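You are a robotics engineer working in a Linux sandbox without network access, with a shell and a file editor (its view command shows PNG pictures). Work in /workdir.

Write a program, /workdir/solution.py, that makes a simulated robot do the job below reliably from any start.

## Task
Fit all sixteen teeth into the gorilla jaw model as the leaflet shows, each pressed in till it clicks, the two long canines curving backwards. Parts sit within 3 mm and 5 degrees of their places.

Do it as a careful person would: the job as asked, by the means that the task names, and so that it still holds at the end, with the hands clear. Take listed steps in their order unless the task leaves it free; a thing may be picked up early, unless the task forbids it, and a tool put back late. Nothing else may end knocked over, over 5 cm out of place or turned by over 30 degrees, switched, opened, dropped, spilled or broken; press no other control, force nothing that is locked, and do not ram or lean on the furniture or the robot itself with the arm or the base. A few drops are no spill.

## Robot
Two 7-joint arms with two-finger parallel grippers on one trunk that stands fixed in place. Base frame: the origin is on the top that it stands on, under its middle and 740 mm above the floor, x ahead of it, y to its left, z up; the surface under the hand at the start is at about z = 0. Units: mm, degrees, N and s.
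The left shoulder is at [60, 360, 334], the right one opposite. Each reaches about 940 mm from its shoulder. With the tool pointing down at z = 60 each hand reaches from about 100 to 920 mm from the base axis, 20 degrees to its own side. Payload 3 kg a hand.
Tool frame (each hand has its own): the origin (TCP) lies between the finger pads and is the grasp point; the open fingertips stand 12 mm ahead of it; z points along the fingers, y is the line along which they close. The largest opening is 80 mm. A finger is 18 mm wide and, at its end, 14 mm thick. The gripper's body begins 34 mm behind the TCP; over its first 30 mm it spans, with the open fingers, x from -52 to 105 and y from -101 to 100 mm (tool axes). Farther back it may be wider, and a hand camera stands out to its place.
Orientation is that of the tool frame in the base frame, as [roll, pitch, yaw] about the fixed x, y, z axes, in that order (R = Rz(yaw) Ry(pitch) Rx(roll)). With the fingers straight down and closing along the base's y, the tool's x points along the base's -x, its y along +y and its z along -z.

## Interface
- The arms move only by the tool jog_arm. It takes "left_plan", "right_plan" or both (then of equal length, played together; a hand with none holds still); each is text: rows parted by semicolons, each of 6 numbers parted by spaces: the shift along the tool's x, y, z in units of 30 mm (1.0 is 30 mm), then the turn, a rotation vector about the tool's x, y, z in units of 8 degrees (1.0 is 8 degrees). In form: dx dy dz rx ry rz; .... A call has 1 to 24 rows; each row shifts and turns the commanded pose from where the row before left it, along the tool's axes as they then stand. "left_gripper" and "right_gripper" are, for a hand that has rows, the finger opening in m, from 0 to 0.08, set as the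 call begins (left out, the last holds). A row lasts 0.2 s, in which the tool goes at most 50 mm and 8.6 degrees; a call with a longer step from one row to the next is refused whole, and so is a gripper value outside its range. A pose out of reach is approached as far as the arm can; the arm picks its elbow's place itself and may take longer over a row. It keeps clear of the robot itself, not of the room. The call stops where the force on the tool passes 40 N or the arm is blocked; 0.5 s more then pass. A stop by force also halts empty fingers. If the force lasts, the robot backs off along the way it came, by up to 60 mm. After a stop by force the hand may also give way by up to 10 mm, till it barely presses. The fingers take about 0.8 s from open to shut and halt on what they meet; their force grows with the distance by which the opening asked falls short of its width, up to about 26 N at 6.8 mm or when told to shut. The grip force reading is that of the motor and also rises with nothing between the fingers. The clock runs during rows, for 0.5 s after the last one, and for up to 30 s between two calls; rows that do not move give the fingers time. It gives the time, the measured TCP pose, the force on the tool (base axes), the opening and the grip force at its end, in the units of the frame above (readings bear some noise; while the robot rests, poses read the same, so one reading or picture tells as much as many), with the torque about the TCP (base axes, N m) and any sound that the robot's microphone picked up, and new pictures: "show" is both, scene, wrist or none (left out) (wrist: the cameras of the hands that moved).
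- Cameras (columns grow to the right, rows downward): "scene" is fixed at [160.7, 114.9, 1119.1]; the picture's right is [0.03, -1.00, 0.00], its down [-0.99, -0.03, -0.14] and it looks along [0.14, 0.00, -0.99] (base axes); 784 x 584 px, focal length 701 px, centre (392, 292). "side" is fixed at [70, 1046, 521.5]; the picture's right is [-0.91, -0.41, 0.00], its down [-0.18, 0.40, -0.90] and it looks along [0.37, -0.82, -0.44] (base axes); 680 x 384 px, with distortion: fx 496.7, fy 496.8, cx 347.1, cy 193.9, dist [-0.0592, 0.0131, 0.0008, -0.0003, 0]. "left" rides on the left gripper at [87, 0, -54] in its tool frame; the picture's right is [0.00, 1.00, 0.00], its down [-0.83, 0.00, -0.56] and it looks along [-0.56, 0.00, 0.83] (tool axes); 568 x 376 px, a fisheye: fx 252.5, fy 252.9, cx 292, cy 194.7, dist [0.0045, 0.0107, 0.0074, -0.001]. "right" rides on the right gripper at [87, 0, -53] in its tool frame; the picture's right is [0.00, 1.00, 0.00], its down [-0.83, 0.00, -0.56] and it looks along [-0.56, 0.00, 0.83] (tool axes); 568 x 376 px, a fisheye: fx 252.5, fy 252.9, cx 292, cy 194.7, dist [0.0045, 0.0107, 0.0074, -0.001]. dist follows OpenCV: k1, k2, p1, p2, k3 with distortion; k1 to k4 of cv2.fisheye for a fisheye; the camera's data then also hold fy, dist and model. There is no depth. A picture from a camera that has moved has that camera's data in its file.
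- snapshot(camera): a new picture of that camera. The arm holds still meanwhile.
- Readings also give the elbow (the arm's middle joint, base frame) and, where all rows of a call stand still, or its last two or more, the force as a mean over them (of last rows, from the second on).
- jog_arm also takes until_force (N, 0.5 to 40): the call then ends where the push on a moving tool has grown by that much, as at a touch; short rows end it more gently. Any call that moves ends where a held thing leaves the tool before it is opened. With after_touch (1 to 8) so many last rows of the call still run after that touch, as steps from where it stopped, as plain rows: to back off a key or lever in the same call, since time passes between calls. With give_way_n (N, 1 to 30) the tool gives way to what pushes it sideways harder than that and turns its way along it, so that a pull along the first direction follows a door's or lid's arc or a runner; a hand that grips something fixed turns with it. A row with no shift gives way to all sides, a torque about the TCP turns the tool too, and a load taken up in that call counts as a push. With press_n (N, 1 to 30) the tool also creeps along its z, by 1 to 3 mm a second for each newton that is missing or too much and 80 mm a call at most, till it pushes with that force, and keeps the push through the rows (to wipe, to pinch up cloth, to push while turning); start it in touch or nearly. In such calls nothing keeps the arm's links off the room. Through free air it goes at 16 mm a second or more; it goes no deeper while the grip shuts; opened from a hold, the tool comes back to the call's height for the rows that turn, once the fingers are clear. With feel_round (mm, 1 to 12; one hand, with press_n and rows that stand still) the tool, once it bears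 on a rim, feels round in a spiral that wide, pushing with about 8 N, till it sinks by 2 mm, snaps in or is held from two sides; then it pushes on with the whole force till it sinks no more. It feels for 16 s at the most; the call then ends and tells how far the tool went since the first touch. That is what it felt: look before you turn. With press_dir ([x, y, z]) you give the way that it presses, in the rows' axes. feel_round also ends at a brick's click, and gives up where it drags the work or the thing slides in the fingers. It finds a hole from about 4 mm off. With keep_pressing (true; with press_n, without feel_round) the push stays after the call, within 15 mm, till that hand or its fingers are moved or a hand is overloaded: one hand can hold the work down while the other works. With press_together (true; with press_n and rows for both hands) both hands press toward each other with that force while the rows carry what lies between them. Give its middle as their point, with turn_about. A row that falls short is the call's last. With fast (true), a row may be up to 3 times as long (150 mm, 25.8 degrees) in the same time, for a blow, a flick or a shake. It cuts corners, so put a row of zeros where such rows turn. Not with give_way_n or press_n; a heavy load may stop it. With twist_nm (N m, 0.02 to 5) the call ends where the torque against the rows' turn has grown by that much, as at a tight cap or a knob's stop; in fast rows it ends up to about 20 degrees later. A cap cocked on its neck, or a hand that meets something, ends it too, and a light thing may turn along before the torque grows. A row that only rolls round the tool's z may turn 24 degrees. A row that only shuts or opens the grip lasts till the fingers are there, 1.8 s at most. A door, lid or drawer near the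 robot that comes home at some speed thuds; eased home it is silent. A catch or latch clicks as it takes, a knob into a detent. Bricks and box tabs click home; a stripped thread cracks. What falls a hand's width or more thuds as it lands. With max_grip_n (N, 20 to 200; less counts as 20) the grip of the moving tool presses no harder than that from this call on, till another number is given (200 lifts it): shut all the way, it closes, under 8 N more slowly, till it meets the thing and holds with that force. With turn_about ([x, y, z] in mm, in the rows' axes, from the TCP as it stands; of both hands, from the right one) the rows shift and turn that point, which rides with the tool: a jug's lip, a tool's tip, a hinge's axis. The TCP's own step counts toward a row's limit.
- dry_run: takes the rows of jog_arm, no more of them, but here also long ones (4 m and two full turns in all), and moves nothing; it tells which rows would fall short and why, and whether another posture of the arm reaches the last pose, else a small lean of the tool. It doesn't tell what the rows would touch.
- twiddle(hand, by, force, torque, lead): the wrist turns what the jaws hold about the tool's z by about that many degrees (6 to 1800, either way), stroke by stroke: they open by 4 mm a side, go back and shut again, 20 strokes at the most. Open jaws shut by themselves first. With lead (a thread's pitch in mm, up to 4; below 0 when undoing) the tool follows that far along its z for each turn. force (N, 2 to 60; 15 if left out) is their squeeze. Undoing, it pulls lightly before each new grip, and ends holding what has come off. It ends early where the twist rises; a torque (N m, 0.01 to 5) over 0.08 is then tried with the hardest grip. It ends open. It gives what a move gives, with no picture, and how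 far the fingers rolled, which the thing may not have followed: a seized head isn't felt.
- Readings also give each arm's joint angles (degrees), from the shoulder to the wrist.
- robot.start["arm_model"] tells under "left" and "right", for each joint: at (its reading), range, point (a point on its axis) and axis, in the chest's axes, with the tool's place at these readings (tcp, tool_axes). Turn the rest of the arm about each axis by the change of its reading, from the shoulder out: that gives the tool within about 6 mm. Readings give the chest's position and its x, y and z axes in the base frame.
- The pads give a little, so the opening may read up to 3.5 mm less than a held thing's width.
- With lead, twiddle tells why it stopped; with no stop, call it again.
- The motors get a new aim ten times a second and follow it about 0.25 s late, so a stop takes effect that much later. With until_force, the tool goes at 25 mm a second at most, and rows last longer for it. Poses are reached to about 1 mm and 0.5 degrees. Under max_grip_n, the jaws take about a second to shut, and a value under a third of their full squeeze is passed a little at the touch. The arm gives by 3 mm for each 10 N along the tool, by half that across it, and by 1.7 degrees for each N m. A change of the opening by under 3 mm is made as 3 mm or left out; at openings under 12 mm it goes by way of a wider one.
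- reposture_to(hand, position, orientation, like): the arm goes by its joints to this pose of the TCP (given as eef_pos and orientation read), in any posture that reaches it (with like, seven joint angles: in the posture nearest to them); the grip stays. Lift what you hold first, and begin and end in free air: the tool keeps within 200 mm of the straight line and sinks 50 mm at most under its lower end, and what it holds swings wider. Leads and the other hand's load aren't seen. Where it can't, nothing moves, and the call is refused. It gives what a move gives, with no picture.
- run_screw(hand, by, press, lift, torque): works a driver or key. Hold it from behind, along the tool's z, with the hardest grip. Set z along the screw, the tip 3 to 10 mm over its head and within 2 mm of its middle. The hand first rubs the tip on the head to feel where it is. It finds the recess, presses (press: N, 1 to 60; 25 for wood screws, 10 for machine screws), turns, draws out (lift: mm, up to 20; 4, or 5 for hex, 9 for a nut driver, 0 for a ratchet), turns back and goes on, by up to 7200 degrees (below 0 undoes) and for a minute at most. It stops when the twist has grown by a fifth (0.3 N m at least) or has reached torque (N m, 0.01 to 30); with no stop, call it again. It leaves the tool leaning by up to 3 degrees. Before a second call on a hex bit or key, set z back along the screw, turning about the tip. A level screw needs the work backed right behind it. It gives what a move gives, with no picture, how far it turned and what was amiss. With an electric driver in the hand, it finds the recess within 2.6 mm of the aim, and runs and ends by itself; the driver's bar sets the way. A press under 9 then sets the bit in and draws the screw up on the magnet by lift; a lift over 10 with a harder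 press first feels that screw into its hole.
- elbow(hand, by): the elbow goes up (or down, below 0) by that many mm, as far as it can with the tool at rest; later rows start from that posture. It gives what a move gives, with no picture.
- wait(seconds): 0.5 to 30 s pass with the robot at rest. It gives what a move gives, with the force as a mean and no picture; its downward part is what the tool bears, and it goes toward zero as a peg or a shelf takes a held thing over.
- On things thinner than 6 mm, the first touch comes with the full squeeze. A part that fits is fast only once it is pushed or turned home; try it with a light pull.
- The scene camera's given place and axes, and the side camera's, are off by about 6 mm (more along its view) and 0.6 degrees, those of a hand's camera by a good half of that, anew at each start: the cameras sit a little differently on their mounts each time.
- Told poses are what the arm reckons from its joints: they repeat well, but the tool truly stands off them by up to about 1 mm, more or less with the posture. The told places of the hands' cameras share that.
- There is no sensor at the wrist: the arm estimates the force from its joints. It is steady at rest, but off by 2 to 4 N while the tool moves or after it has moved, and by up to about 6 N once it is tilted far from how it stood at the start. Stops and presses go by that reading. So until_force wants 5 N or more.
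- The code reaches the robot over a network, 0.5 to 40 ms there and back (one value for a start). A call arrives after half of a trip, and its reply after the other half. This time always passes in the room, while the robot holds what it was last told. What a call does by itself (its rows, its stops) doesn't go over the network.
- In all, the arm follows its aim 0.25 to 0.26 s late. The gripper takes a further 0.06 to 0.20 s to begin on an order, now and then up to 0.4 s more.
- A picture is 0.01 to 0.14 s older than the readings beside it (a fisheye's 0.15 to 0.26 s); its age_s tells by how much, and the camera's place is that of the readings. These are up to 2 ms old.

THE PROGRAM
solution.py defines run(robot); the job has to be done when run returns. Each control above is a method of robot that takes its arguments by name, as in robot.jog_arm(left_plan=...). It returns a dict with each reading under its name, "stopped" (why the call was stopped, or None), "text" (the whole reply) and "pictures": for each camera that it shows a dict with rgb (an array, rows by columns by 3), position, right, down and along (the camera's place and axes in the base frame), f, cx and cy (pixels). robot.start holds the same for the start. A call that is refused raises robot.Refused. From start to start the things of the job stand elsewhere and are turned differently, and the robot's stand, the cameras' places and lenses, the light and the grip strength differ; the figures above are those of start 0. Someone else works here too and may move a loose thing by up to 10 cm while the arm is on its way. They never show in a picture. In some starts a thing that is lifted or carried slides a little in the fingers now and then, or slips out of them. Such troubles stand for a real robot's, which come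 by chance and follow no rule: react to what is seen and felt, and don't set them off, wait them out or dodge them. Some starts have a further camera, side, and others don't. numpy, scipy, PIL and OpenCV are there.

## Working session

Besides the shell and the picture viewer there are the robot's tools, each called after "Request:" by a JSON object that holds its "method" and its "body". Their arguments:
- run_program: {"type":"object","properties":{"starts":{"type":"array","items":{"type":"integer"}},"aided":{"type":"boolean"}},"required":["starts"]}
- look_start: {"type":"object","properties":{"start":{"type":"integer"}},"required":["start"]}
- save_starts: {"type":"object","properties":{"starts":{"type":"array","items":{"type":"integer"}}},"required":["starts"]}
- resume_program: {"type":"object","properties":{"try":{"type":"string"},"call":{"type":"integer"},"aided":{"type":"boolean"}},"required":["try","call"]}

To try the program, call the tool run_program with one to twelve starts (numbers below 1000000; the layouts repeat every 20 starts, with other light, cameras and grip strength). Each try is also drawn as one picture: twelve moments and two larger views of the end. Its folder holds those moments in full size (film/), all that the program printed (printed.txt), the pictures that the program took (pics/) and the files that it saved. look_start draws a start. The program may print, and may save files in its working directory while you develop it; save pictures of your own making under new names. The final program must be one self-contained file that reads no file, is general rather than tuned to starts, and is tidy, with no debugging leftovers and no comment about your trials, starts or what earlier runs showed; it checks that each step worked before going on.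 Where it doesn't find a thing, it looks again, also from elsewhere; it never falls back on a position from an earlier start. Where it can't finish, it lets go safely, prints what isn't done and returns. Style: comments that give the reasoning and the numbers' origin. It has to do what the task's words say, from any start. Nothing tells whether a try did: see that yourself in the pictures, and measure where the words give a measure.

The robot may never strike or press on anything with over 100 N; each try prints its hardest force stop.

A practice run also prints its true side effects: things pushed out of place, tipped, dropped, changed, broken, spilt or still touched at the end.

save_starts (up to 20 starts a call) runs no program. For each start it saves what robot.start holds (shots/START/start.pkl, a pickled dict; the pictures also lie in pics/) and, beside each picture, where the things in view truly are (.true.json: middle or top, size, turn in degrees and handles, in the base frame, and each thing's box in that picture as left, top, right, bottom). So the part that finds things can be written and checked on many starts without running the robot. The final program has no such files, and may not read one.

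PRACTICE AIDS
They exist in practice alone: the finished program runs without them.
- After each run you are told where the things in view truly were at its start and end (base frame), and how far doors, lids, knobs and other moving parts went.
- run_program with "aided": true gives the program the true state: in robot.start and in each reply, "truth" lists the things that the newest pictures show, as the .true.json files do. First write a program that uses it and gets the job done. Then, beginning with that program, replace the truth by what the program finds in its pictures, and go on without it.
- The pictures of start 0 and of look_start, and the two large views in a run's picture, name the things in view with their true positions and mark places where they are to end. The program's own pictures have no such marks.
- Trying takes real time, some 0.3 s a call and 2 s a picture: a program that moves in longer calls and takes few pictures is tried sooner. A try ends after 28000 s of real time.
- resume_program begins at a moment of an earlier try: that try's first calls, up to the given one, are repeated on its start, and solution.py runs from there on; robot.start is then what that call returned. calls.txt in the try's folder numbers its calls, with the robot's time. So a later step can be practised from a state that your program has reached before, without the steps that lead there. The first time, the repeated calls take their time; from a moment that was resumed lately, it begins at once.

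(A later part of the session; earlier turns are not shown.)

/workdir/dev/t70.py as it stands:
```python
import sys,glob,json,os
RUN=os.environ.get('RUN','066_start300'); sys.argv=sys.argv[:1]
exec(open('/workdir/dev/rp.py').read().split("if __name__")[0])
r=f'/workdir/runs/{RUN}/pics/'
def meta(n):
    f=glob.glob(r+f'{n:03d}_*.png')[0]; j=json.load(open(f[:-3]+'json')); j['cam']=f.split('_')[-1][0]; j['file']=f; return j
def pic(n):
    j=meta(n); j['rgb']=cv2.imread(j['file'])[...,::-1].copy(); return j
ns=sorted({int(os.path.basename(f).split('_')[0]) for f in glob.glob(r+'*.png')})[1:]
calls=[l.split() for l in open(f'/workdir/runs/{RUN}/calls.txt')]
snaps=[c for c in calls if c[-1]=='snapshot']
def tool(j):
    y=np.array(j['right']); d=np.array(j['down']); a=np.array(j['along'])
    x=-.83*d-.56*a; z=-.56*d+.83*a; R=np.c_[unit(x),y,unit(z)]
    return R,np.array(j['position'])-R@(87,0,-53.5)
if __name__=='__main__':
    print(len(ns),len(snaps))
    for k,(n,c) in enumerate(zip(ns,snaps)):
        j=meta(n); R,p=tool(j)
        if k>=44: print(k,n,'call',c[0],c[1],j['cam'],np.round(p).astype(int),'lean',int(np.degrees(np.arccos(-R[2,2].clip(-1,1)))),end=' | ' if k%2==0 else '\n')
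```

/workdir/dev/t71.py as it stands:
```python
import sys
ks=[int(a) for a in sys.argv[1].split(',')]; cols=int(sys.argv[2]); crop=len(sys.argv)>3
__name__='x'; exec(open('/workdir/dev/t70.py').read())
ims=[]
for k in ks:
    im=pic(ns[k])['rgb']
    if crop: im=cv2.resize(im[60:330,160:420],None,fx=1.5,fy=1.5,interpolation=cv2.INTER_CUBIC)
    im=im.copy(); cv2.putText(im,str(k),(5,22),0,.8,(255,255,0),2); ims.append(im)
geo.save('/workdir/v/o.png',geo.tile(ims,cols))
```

View /workdir/v/o.png

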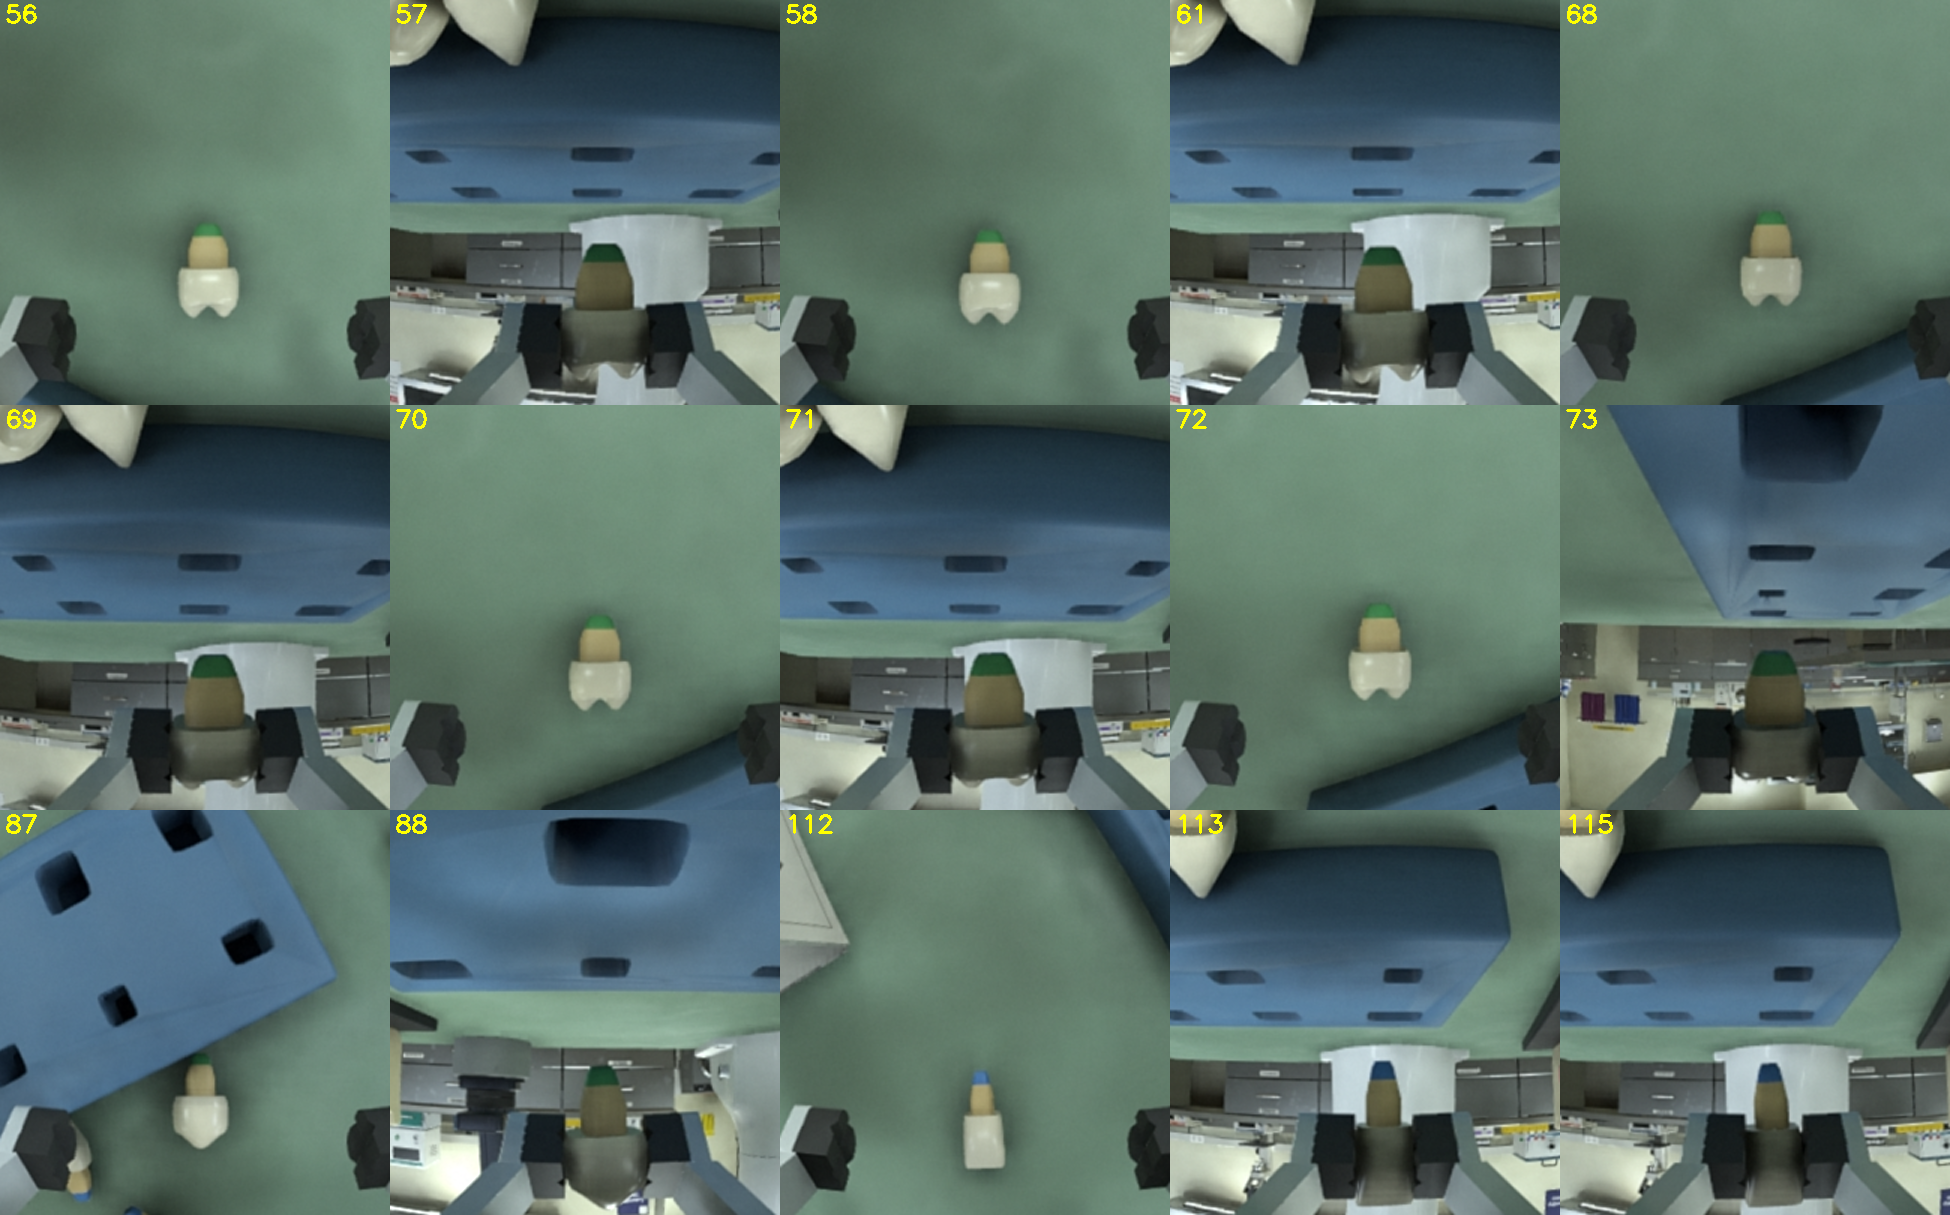

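```bash
cd /workdir; sed -n 1,250p src/c_view.py
```

```text
# ---------------------------------------------------------------- pictures

# Colours as log(R/G), log(B/G) and log brightness, each less the mat's own: that
# takes out the light and the camera's cast. Mean and spread of each material.
PALETTE = [
    ("mat", (0, 0, -.1), (.03, .035, .3)),
    ("rack", (-.13, .33, -.25), (.07, .06, .3)),
    ("gum", (.65, .14, 0), (.15, .07, .3)),
    ("dark", (.12, .15, -1.1), (.15, .15, .35)),
    ("grey", (.16, .15, .1), (.03, .025, .35)),
    ("ivory", (.18, .07, .25), (.035, .04, .3)),
    ("ivory", (.14, -.04, -.4), (.04, .04, .35)),  # in shade, lit by the mat
    ("root", (.28, -.16, .05), (.05, .08, .3)),
    ("root", (.23, -.22, -.35), (.05, .06, .3)),
    ("yellow", (.33, -.55, -.1), (.06, .2, .3)),
    ("green", (-.22, -.2, -.4), (.12, .08, .3)),
    ("blue", (-.3, .5, -.5), (.1, .1, .3)),
    ("red", (.8, -.02, -.4), (.2, .08, .3)),
]
TIPS = ("yellow", "green", "blue", "red")
LABELS = ("none", "under", "ivory", "root") + TIPS


def colours(rgb):
    logs = np.log(cv2.GaussianBlur(rgb, (0, 0), .6) + 8)  # the 8 quiets the grain of dark pixels
    return np.dstack([logs[..., 0] - logs[..., 1], logs[..., 2] - logs[..., 1], logs.mean(-1)])


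def mat_colour(rgb):
    """The commonest greenish colour in a picture that looks down on the table."""
    pixels = colours(rgb)[::4, ::4].reshape(-1, 3)
    pixels = pixels[(pixels[:, 0] < -.02) & (pixels[:, 1] < -.02) & (pixels[:, 2] > 3.7)]  # greenish and lit
    if len(pixels) < 100:
        raise Setback("the picture shows next to nothing of the mat")
    mat = np.median(pixels, 0)
    for _ in range(3):
        mat = np.median(pixels[np.argsort(length(pixels[:, :2] - mat[:2]))[:len(pixels) // 2]], 0)
    return mat


def classify(rgb, mat):
    """For each material, how likely each pixel is to show it."""
    pixels, odds = colours(rgb), {}
    for name, mean, spread in PALETTE:
        off = (pixels - np.float32(mat + mean)) / np.float32(spread)
        density = (1 + np.einsum("ijk,ijk->ij", off, off) / 5) ** -4 / np.float32(np.prod(spread))  # long-tailed
        odds[name] = odds.get(name, 0) + density
    total = sum(odds.values())
    return {name: value / total for name, value in odds.items()}


def sample(image, uv):
    uv = uv.astype(np.float32)
    return cv2.remap(image, uv[..., 0], uv[..., 1], cv2.INTER_LINEAR)


def blocked(eye, points, solids):
    """Which points lie behind or inside the solids, each a pose and boxes in its frame."""
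    hit = np.zeros(len(points), bool)
    for R, p, boxes in solids:
        start = (eye - p) @ R
        shares = (boxes[:, :, None] - start) / ((points - eye) @ R + 1e-9)
        enter, leave = shares.min(1).max(-1), shares.max(1).min(-1)
        hit |= ((enter < leave) & (enter < .99) & (leave > 0)).any(0)
    return hit


class View:
    """A picture with its camera. mount is the camera's shift and turn from its told place."""

    def __init__(self, picture, mount=np.zeros(6), mat=None):
        self.rgb = picture["rgb"].astype(np.float32)
        self.told_p = np.array(picture["position"], float)
        self.told_R = Rotation.from_matrix(np.c_[picture["right"], picture["down"], picture["along"]]).as_matrix()
        self.focal = np.array([picture["f"], picture.get("fy", picture["f"])])
        self.centre = np.array([picture["cx"], picture["cy"]])
        self.fisheye = np.r_[picture["dist"][::-1], 1] if picture.get("model") == "fisheye" else None
        self.remount(mount)
        self.mat = mat_colour(self.rgb) if mat is None else mat
        self.shows = shows = classify(self.rgb, self.mat)
        self.hand = []  # the hand's own solids, where it is in the picture
        # What a pixel says for (above 0) or against each label of a drawn tooth. Another tooth
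        # colour counts little against it, for blur mixes them, and so does a rack, which may hide it.
        tips = sum(shows[name] for name in TIPS)
        base = .7 * (shows["ivory"] + shows["root"] + shows["rack"] + shows["grey"]) - 1
        self.evidence = np.dstack([0 * base, 0 * base] + [base + .7 * tips + 1.3 * shows[n] for n in LABELS[2:4]]
                                  + [base - 2 * tips + 6 * shows[n] for n in TIPS])

    def remount(self, mount):
        self.R, self.p = self.told_R @ turn(mount[3:]), self.told_p + self.told_R @ mount[:3]

    def project(self, points):
        local = (points - self.p) @ self.R
        if self.fisheye is None:
            return local[..., :2] / local[..., 2:] * self.focal + self.centre
        radius = length(local[..., :2]) + 1e-9
        angle = np.arctan2(radius, local[..., 2])
        scale = angle * np.polyval(self.fisheye, angle * angle) / radius
        return local[..., :2] * scale[..., None] * self.focal + self.centre

    def ray(self, uv):
        flat = (uv - self.centre) / self.focal
        radius = length(flat)[..., None] + 1e-9
        angle = np.arctan(radius) if self.fisheye is None else radius
        for _ in range(0 if self.fisheye is None else 6):
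            angle = radius / np.polyval(self.fisheye, angle * angle)
        return np.concatenate([flat / radius * np.sin(angle), np.cos(angle)], -1) @ self.R.T

    def on_level(self, uv, z):
        ray = self.ray(uv)
        return self.p + ray * (z - self.p[2]) / np.minimum(ray[..., 2:], -1e-3)

    def sight(self, points):
        """Pixels per mm."""
        return self.focal[0] / length(points - self.p)

    def frames(self, points, margin=6):
        uv, (height, width) = self.project(points), self.rgb.shape[:2]
        inside = ((uv > margin) & (uv < np.array([width, height]) - margin)).all(-1)
        if self.fisheye is not None:  # the image circle's rim, and the hand's body, which curves up in the corners
            body = .9 * height - ((uv[..., 0] - self.centre[0]) / 110) ** 4
            inside &= (length(uv - self.centre) < 275 - margin) & (uv[..., 1] < body - margin)
        return inside

    def plain(self, tooth, solids):
        """The share of a tooth's crown that is in plain view."""
        points = tooth.skin()[tooth.shape.skin[:, 2] > 2][::4]
        return (self.frames(points) & ~blocked(self.p, points, solids + self.hand)).mean()

    def slopes(self, points, normals):
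        """How far each point's pixel goes along its normal for a step along x, y and z."""
        return ((self.project(points[:, None] + .01 * np.eye(3)) - self.project(points)[:, None])
                * normals[:, None]).sum(-1) / .01

    def scan(self, image, uv, normals, reach):
        """The image along short lines across an edge, in quarter pixels, with 3 px extra each end."""
        return sample(image, uv[:, None] + np.arange(-4 * reach - 12, 4 * reach + 13)[:, None] / 4 * normals[:, None])


def peaks(strength, gate):
    """On each scan line, the offset (px) and strength of the best step that the gate lets pass."""
    rows, middle = np.arange(len(strength)), strength.shape[1] // 2
    best = (strength * gate)[:, 12:-12].argmax(1) + 12
    for _ in range(4):  # the gate only picks the step; its place is the strength's own peak
        best = best + np.sign(strength[rows, best + 1] - strength[rows, best - 1]).astype(int) * (
            np.maximum(strength[rows, best + 1], strength[rows, best - 1]) > strength[rows, best])
    before, top, after = (strength[rows, best + i] for i in (-1, 0, 1))
    fine = np.clip((before - after) / np.minimum(2 * (before - 2 * top + after), -1e-6), -1, 1)
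    return (best - middle + fine) / 4, np.where(top >= np.maximum(before, after), top * gate[rows, best], 0)


def steps_in(profile):
    """Change per pixel along scan lines."""
    return 4 * ndimage.gaussian_filter1d(profile, 2.5, axis=1, order=1)


def edge_weight(off, reach):
    """Edges are good to about half a pixel; those far off are likely something else's."""
    return 4 / (1 + (off / (.25 * reach)) ** 2)


# ---------------------------------------------------------------- finding teeth

def draw(shape, uv, eye_z, size):
    """Labels of a tooth whose vertices fall on uv, far pieces first, and each piece's outline."""
    if eye_z > 0:
        order = shape.tip, "root", "ivory"
    elif eye_z > shape.vertices[0, 2]:
        order = shape.tip, "ivory", "under", "root"
    else:
        order = "ivory", "under", "root", shape.tip
    image, hulls = np.zeros(size[::-1], np.uint8), []
    for depth, name in enumerate(order):
        for colour, first, last in zip(shape.colours, shape.starts, shape.starts[1:]):
            if colour == name:
                hull = cv2.convexHull(uv[first:last].astype(np.float32), returnPoints=False)[:, 0] + first
                cv2.fillConvexPoly(image, np.round(uv[hull] * 16).astype(np.int32), LABELS.index(name), shift=4)
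                hulls.append((hull, LABELS.index(name), [0] + [LABELS.index(n) for n in order[:depth]]))
    return image, hulls


class Sketch:
    """A tooth as a view would show it, drawn three times as fine as the picture."""

    def __init__(self, view, tooth):
        self.view, self.tooth = view, tooth
        self.points = tooth.shape.vertices @ tooth.R.T + tooth.p
        self.uv = view.project(self.points)
        self.corner = np.floor(self.uv.min(0)) - 4
        size = (3 * (self.uv.max(0) - self.corner + 4)).astype(int)
        eye_z = (view.p - tooth.p) @ tooth.R[:, 2]
        self.image, self.hulls = draw(tooth.shape, 3 * (self.uv - self.corner), eye_z, size)

    def pixels(self):
        """Rows, columns and labels of the picture's pixels that it covers."""
        rows, columns = np.nonzero(self.image[::3, ::3])
        labels = self.image[3 * rows, 3 * columns]
        rows, columns = rows + int(self.corner[1]), columns + int(self.corner[0])
        keep = (rows >= 0) & (rows < self.view.rgb.shape[0]) & (columns >= 0) & (columns < self.view.rgb.shape[1])
        return rows[keep], columns[keep], labels[keep]

    def support(self, evidence):
        """The evidence for it, summed (in square mm) and as a mean."""
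        values = evidence[self.pixels()]
        return values.sum() / self.view.sight(self.tooth.p) ** 2, values.sum() / max(len(values), 1)

    def edges(self, reach, solids):
        """Points on its visible borders, their normals, the way to the picture's edge, and if there is one."""
        def label_at(uv):
            return self.image[tuple(np.round(3 * (uv - self.corner)).astype(int).T[::-1])]

        found = []
        for hull, label, behind in self.hulls:
            sides = self.uv[np.roll(hull, -1)] - self.uv[hull]
            run = np.cumsum(length(sides))
            marks = np.arange(1, run[-1], 2.5)
            i = np.searchsorted(run, marks)
            share = 1 - (run[i] - marks)[:, None] / length(sides[i])[:, None]
            uv, normals = self.uv[hull[i]] + share * sides[i], unit(sides[i])[:, ::-1] * (1, -1)
            seen = ((label_at(uv - .8 * normals) == label) & np.isin(label_at(uv + .5 * normals), behind)
                    & (label_at(uv + 2 * normals) != label) & (label > 1))
            points = self.points[hull[i]] * (1 - share) + self.points[np.roll(hull, -1)[i]] * share
            found.append((points[seen], normals[seen], np.full(seen.sum(), label)))
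        points, normals, labels = map(np.concatenate, zip(*found))
        view = self.view
        seen = view.frames(points, 3) & ~blocked(view.p, points, solids)
        points, normals, labels = points[seen], normals[seen], labels[seen]
        if not len(points):
            return points, normals, np.zeros(0), np.zeros(0, bool)
        uv = view.project(points)
        colour = view.scan(view.rgb, uv, normals, reach)
        grey = colour.mean(-1, keepdims=True)  # hue counts more: shadows change only the grey
        strength = length(steps_in(np.concatenate([grey, 2.5 * (colour - grey)], -1)))
        own = np.zeros_like(strength)
        for label in set(labels):
            these = labels == label
            own[these] = view.scan(view.shows[LABELS[label]], uv[these], normals[these], reach)
        # A true border has the piece's colour 2 px inside and something else 2 px outside.
        off, strength = peaks(strength, (.3 + np.roll(own, 8, 1)) * (1.3 - np.roll(own, -8, 1)) / 1.69)
        return points, normals, off, strength > 1.5


def fit_tooth(view, guess, spread, solids=(), axes=np.eye(3), reaches=(5, 4, 3, 2, 2)):
    """Move a tooth till its outline lies on the picture's edges.

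    spread tells how far it may be from the guess, along and about the axes.
    Returns the tooth and the share of its outline that has an edge within a pixel or 0.6 mm.
    """
    tooth, frame = guess, np.kron(np.eye(2), axes)
    prior = frame @ np.diag(1 / np.square(spread)) @ frame.T
```

```bash
cd /workdir; python dev/t71.py 78,79,80,81,82,83,85,86,87 3
```

```text
(no output)
```

View /workdir/v/o.png

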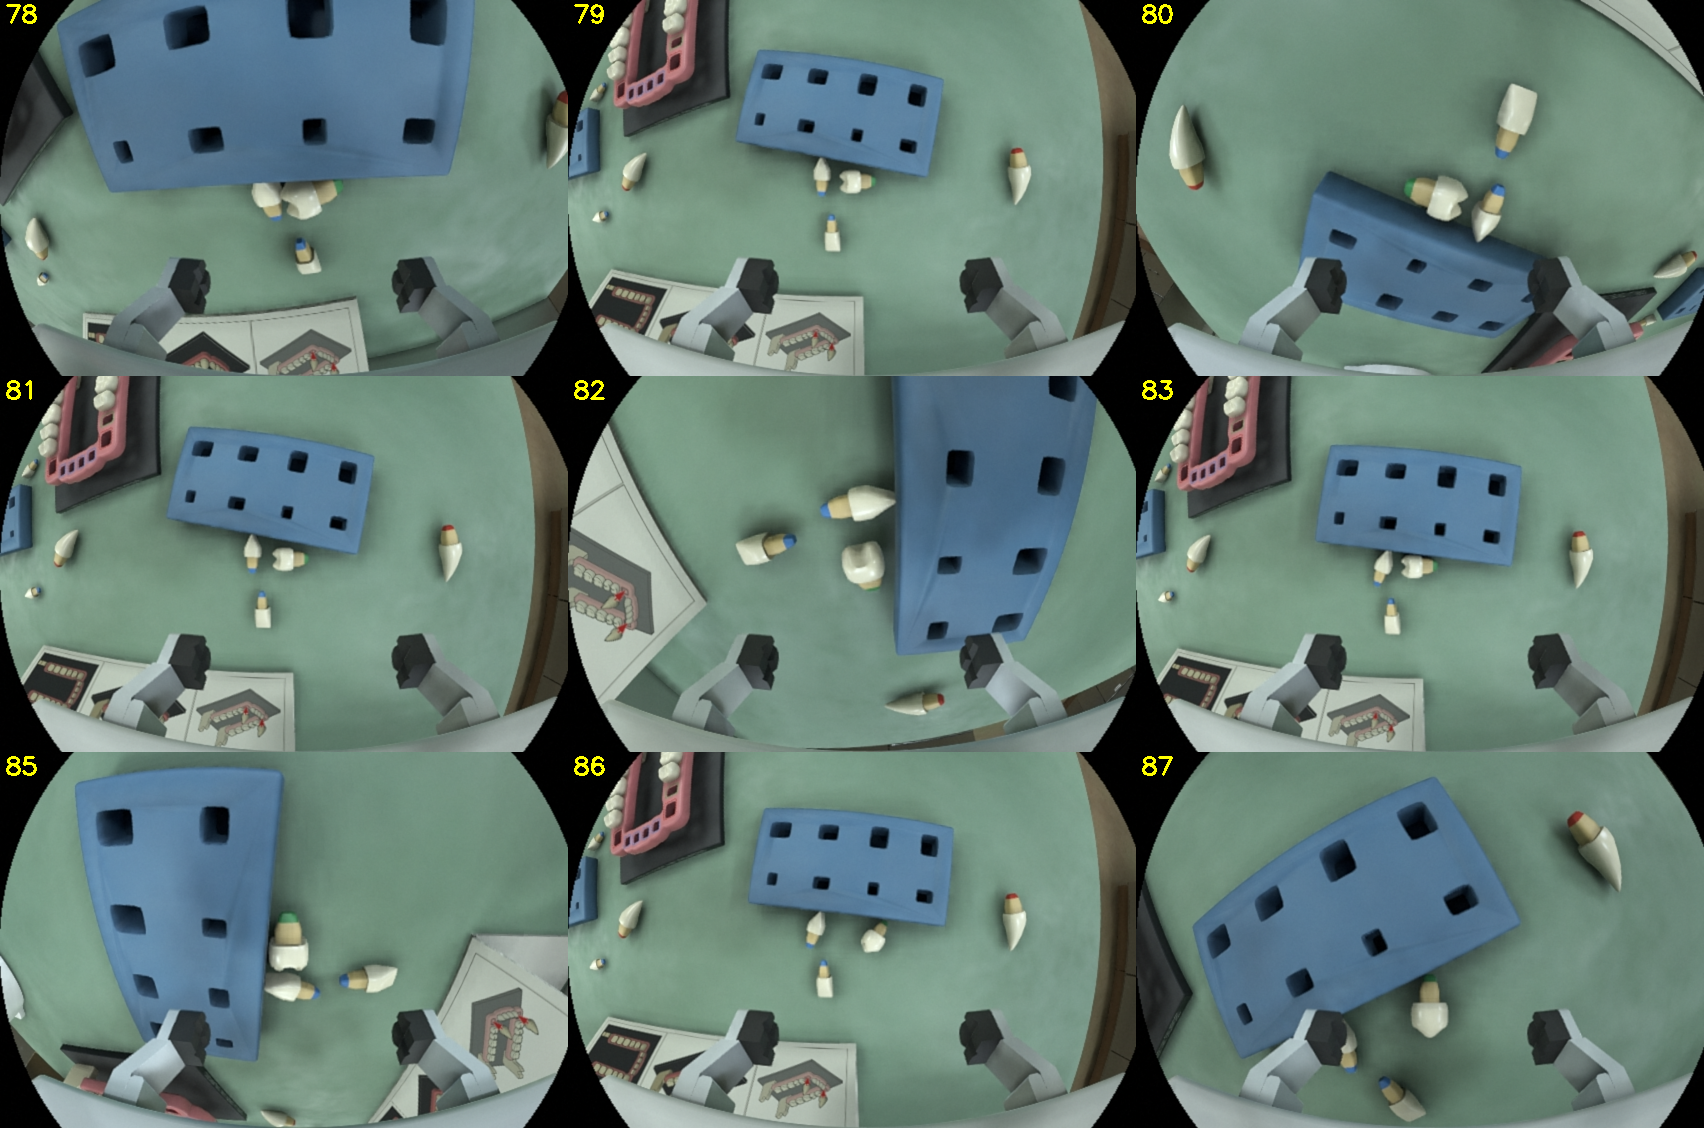

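```bash
cd /workdir; python dev/t71.py 101,102,103,104,105,107,108,109,110,111,117,118,119,120,125,126 4; sed -n '1167,1281p' runs/066_start300/calls.txt | awk '{printf "%s %s%.1f; ", $1, substr($4,1,1), $2-t; t=$2}'
```

```text
1167 s2039.7; 1168 j3.0; 1169 j0.7; 1170 j5.4; 1171 j1.7; 1172 j1.1; 1173 r1.1; 1174 r1.1; 1175 r1.0; 1176 r1.1; 1177 r1.1; 1178 j1.3; 1179 s0.0; 1180 j1.1; 1181 j1.6; 1182 j1.1; 1183 j1.1; 1184 j1.1; 1185 j1.1; 1186 j1.1; 1187 j1.1; 1188 j1.1; 1189 j1.1; 1190 j1.1; 1191 j1.1; 1192 j1.1; 1193 j1.4; 1194 j1.0; 1195 j0.6; 1196 j2.8; 1197 r0.8; 1198 j1.3; 1199 s0.1; 1200 j9.0; 1201 r1.8; 1202 r1.7; 1203 r2.1; 1204 r2.7; 1205 j1.5; 1206 s0.0; 1207 j7.3; 1208 j0.7; 1209 j4.7; 1210 j2.1; 1211 j1.2; 1212 r0.9; 1213 r0.9; 1214 r0.9; 1215 r0.9; 1216 j0.7; 1217 j4.7; 1218 j1.7; 1219 j5.2; 1220 r2.0; 1221 r2.7; 1222 r2.7; 1223 j1.7; 1224 s0.0; 1225 j3.0; 1226 j0.7; 1227 j4.7; 1228 j1.9; 1229 j1.4; 1230 r1.0; 1231 r1.1; 1232 r1.0; 1233 r1.1; 1234 r1.0; 1235 r1.1; 1236 r1.3; 1237 r1.4; 1238 r1.3; 1239 j1.3; 1240 s0.0; 1241 j1.4; 1242 j1.8; 1243 j1.9; 1244 j3.2; 1245 r1.7; 1246 j1.5; 1247 s0.0; 1248 j3.0; 1249 j0.7; 1250 j4.7; 1251 j1.7; 1252 j1.1; 1253 r1.0; 1254 r1.0; 1255 r1.0; 1256 r1.0; 1257 r1.0; 1258 r0.9; 1259 j1.3; 1260 s0.0; 1261 j1.4; 1262 r0.8; 1263 j1.4; 1264 s0.0; 1265 j1.4; 1266 j2.0; 1267 j1.1; 1268 j1.1; 1269 j1.1; 1270 j1.1; 1271 j1.1; 1272 j1.1; 1273 j1.1; 1274 j1.1; 1275 j1.1; 1276 j0.7; 1277 j1.7; 1278 j11.4; 1279 r2.0; 1280 j1.7; 1281 s0.1; 
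```

View /workdir/v/o.png

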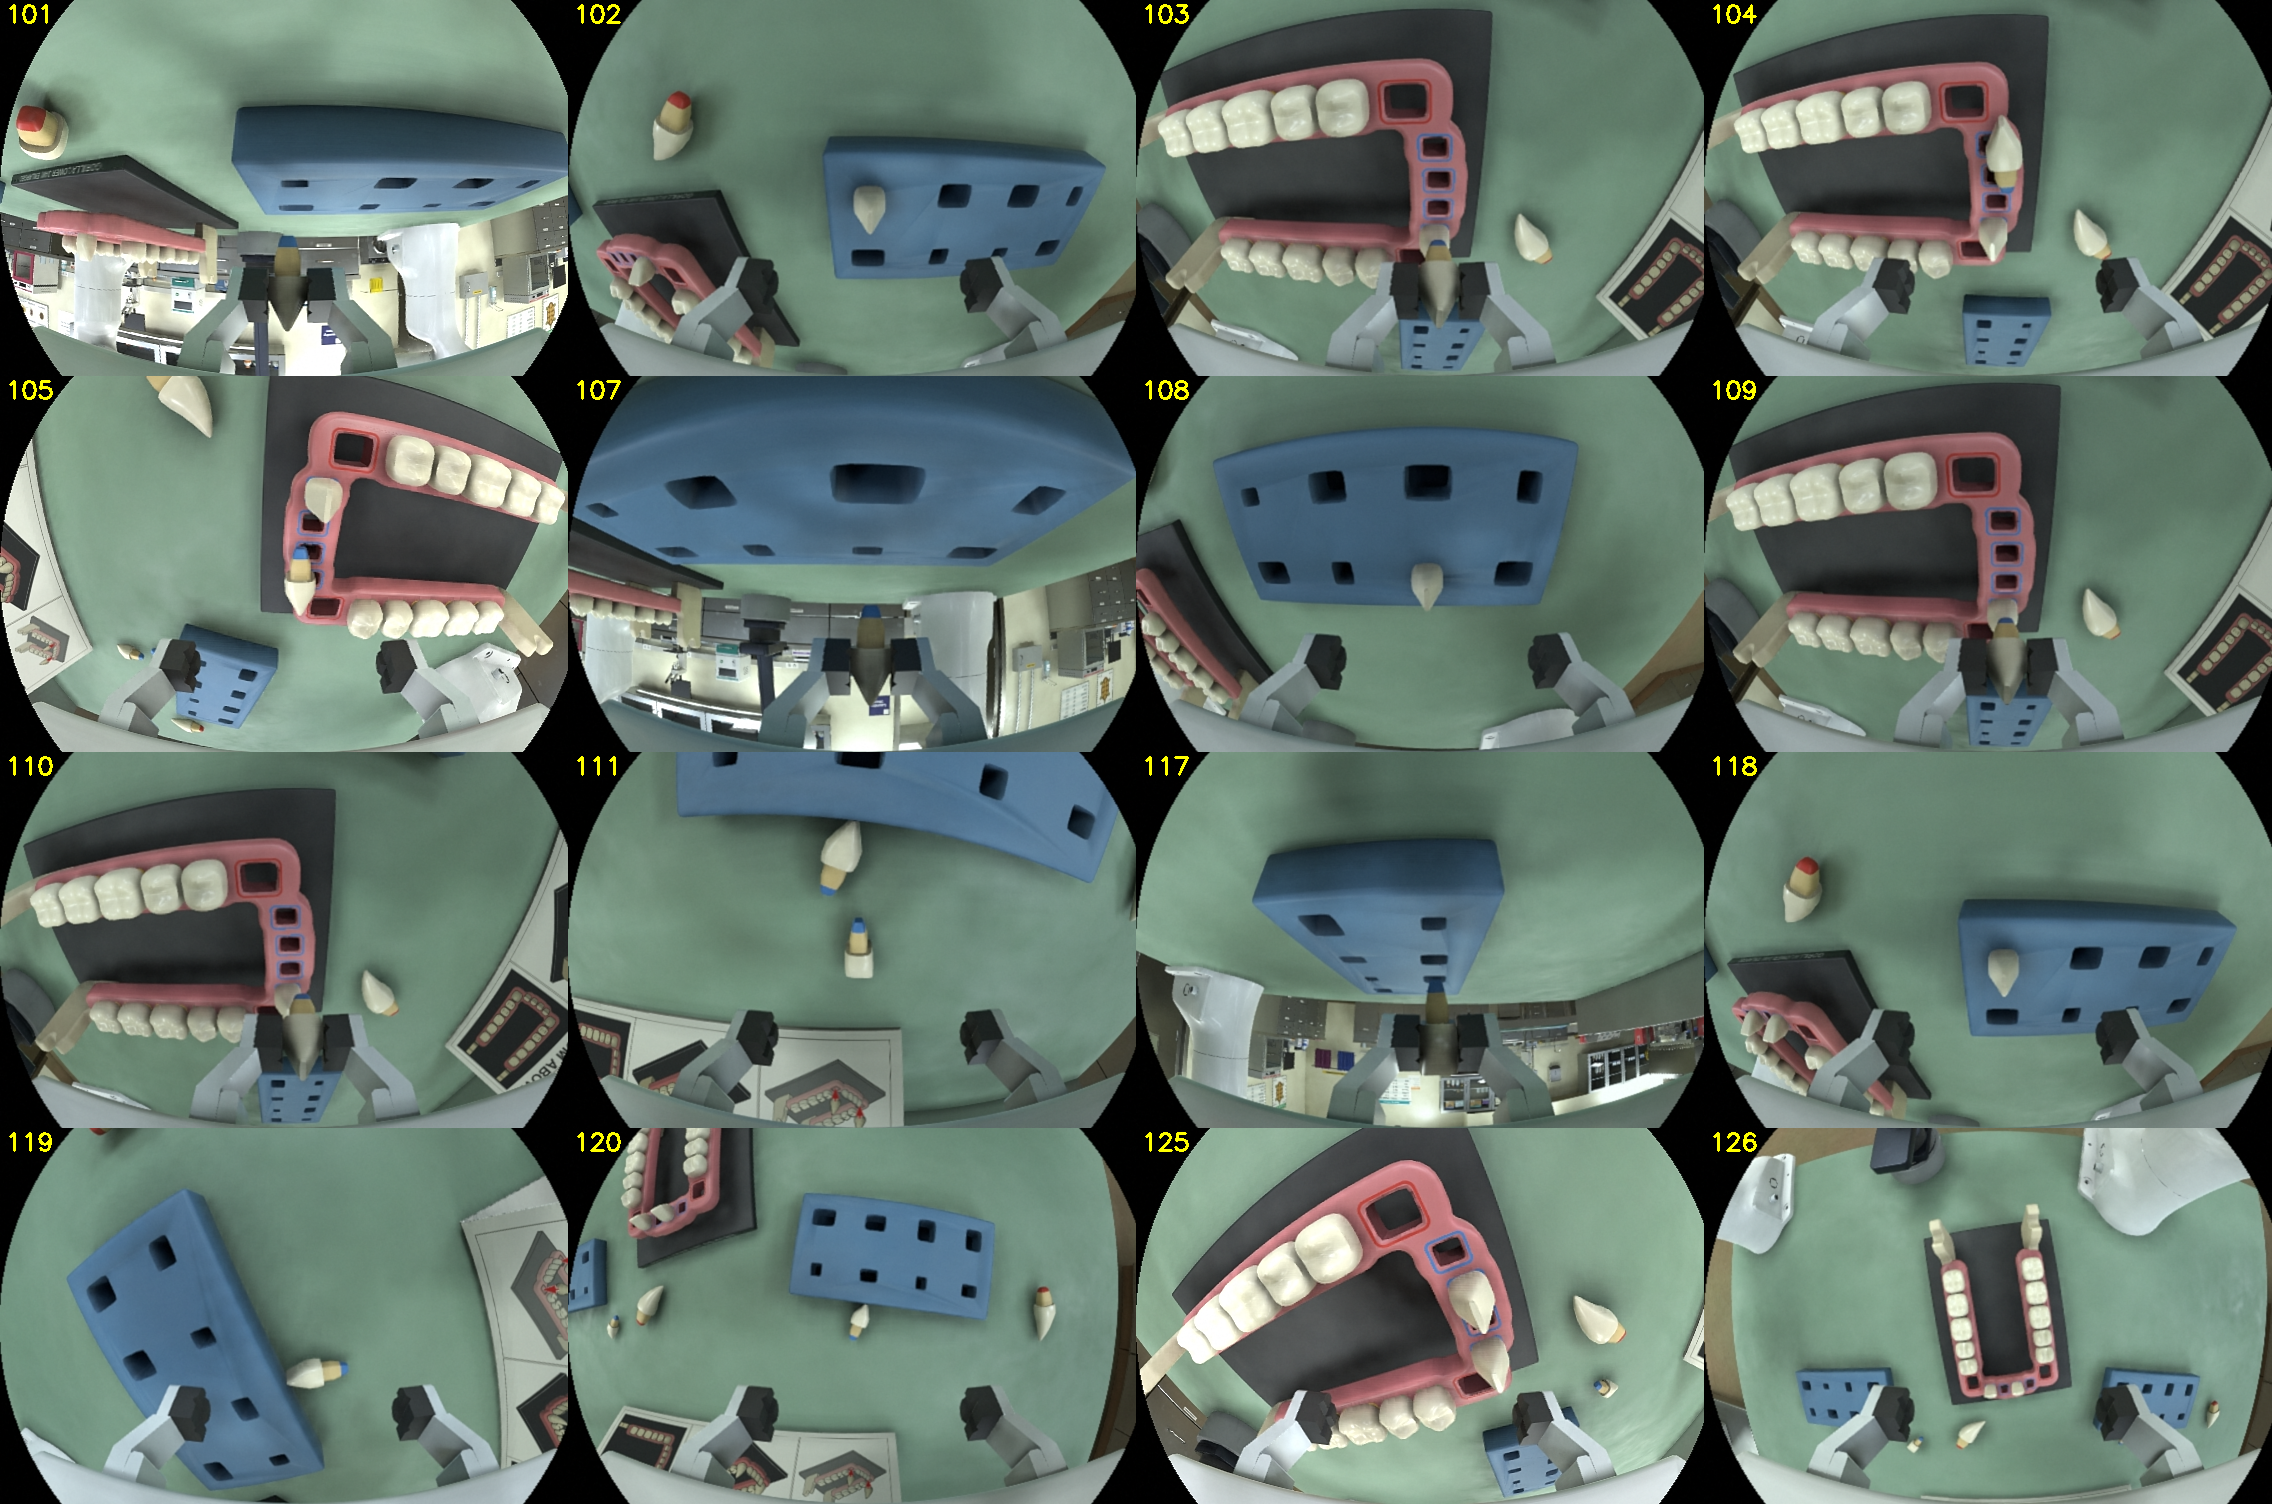

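```bash
cd /workdir; sed -n 250,275p src/c_view.py; grep -n "class Hold" -A22 src/g_plan.py; grep -n "def upright_holds" -A32 src/g_plan.py; grep -ln "find_held" dev/t*.py; ls runs | tail -40 | tr '\n' ' '
```

```text
    prior = frame @ np.diag(1 / np.square(spread)) @ frame.T
    for reach in reaches:
        points, normals, off, found = Sketch(view, tooth).edges(reach, [*solids, *view.hand])
        slopes = view.slopes(points, normals)
        J = np.hstack([slopes, np.radians(np.cross(points - tooth.middle, slopes))])
        weight = found * edge_weight(off, reach) / 4  # neighbouring points err alike: four count as one
        back = np.r_[guess.middle - tooth.middle, turn_of(guess.R @ tooth.R.T)]
        change = np.linalg.solve(prior + J.T @ (J * weight[:, None]), prior @ back + J.T @ (weight * off))
        met = (found & (abs(off) < max(1, .6 * view.sight(tooth.p)))).sum() / max(len(off), 15)
        tooth = tooth.turned(turn(change[3:]), tooth.middle).moved(np.eye(3), change[:3])
    return tooth, met


LYING = (8, 8, .8, 5, 5, 20)      # only its place on the floor and its heading are open
STANDING = (1, 1, .4, 3, 3, 3)    # the play of a tooth in its hole
JAMMED = (2, 2, 2, 8, 8, 15)      # with only its root's tip in it
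PROPPED = (8, 8, 3, 15, 15, 20)   # with one end on something else
BALANCED = (8, 8, 2, 8, 8, 20)    # on its root's flat end, as it may land from a fall
FAINT = .65                       # pixels per mm under which the kinds can't be told apart


class Finder:
    """Finds lying teeth by comparing the picture with drawings of every way that they can lie."""
    CELL, SIDE, SHIFT = 2., 41, 6  # drawings of 41 cells of 2 mm hold a canine; they slide 6 cells each way

    def __init__(self):
9:class Hold:
10-    """A way to hold a tooth: the tool's pose in the tooth's frame, and the width between the pads."""
11-    R: np.ndarray
12-    p: np.ndarray
13-    width: float
14-    cost: float = 0.
15-
16-    @classmethod
17-    def of(cls, tooth, R, p, cost):
18-        """The hold of a tool at this pose, once it is centred on what its pads will meet."""
19-        local = (tooth.shape.vertices @ tooth.R.T + tooth.p - p) @ R
20-        across = local[(abs(local[:, 0]) < 10) & (local[:, 2] < 12), 1]
21-        p = p + R[:, 1] * (across.max() + across.min()) / 2
22-        return cls(tooth.R.T @ R, (p - tooth.p) @ tooth.R, np.ptp(across), cost)
23-
24-    def tool(self, tooth):
25-        return tooth.R @ self.R, tooth.R @ self.p + tooth.p
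26-
27-    def tooth(self, kind, R, p):
28-        return Tooth(kind, R @ self.R.T, p - R @ self.R.T @ self.p)
29-
30-
31-@dataclass(eq=False)
79:def upright_holds(tooth):
80-    """From behind a standing crown, closing across the row that it is meant for.
81-
82-    At 15 mm over the neck the fingertips stay 3 mm off the rack; a canine's tip
83-    also has to stay off the gripper's body. A shift along the row gives a
84-    neighbour room, for a finger is wider than an incisor. A lean along the row
85-    is for sockets so near the robot that an upright hand can't get there.
86-    """
87-    height, across = 15.5 if tooth.kind == "canine" else 15., 0 if tooth.kind == "incisor" else 90
88-    for yaw, shift, lean in itertools.product((across, across + 180), (0, -3, 3, -6.5, 6.5), (0, -20, 20)):
89-        row = tooth.R @ rz(yaw)
90-        R = row @ ry(lean) @ DOWN
91-        touch = tooth.p + row @ (shift, 0, height - 9 + abs(lean) / 8)  # 9 mm ahead of the TCP; a corner dips
92-        yield Hold.of(tooth, R, touch - 9 * R[:, 2], (abs(shift) + abs(lean)) / 5)
93-
94-
95-def level_holds(tooth, leans=(0, 15, 30, 45)):
96-    """Any grip on a lying tooth in which the pads meet it squarely enough, just to move it."""
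97-    skin = np.vstack([tooth.skin(), tooth.shape.vertices @ tooth.R.T + tooth.p])
98-    widest = 31 if tooth.kind == "canine" else 45  # taken by its point, a canine spins out of the fingers
99-    for yaw, lean in itertools.product(range(0, 360, 10), leans):  # leaning helps at the ends of the reach
100-        R = rz(bearing(tooth.R[:, 2]) + yaw) @ ry(lean) @ DOWN
101-        endwise = abs(R[:, 1] @ tooth.R[:, 2])
102-        lowest = max(tooth.floor + underside(FINGERS, R) + .5, skin[:, 2].max() - 29)
103-        for shift, height in itertools.product(range(-20, 21, 4), (lowest, lowest + 6)):
104-            p = np.r_[tooth.middle[:2], height] + shift * unit(R[:, 0] * (1, 1, 0))
105-            local = (skin - p) @ R
106-            local = local[(abs(local[:, 0]) < 13) & (local[:, 2] < 15)]  # the pads and 3 to 4 mm round them
107-            if len(local) < 20:
108-                continue
109-            # Both contacts have to lie well within the pads and face each other; rubber holds a slope of 0.5.
110-            one, other = (local[side * local[:, 1] > (side * local[:, 1]).max() - .6][:, ::2] for side in (1, -1))
111-            one, other = (touch[(abs(touch[:, 0]) < 6) & (touch[:, 1] < 10.5)] for touch in (one, other))
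dev/t19.py
dev/t3.py
dev/t7.py
059_start256 059_start257 059_start258 059_start259 059_start260 059_start261 059_start262 059_start263 059_start264 059_start265 059_start268 060_start248 060_start266 060_start267 060_start269 060_start270 060_start271 060_start272 060_start273 060_start274 060_start283 060_start287 060_start294 061_start266 062_start266 063_start266 064_start266 065_start266 066_start300 066_start301 066_start302 066_start303 066_start304 066_start305 066_start306 066_start307 066_start308 066_start309 066_start310 066_start311 
```

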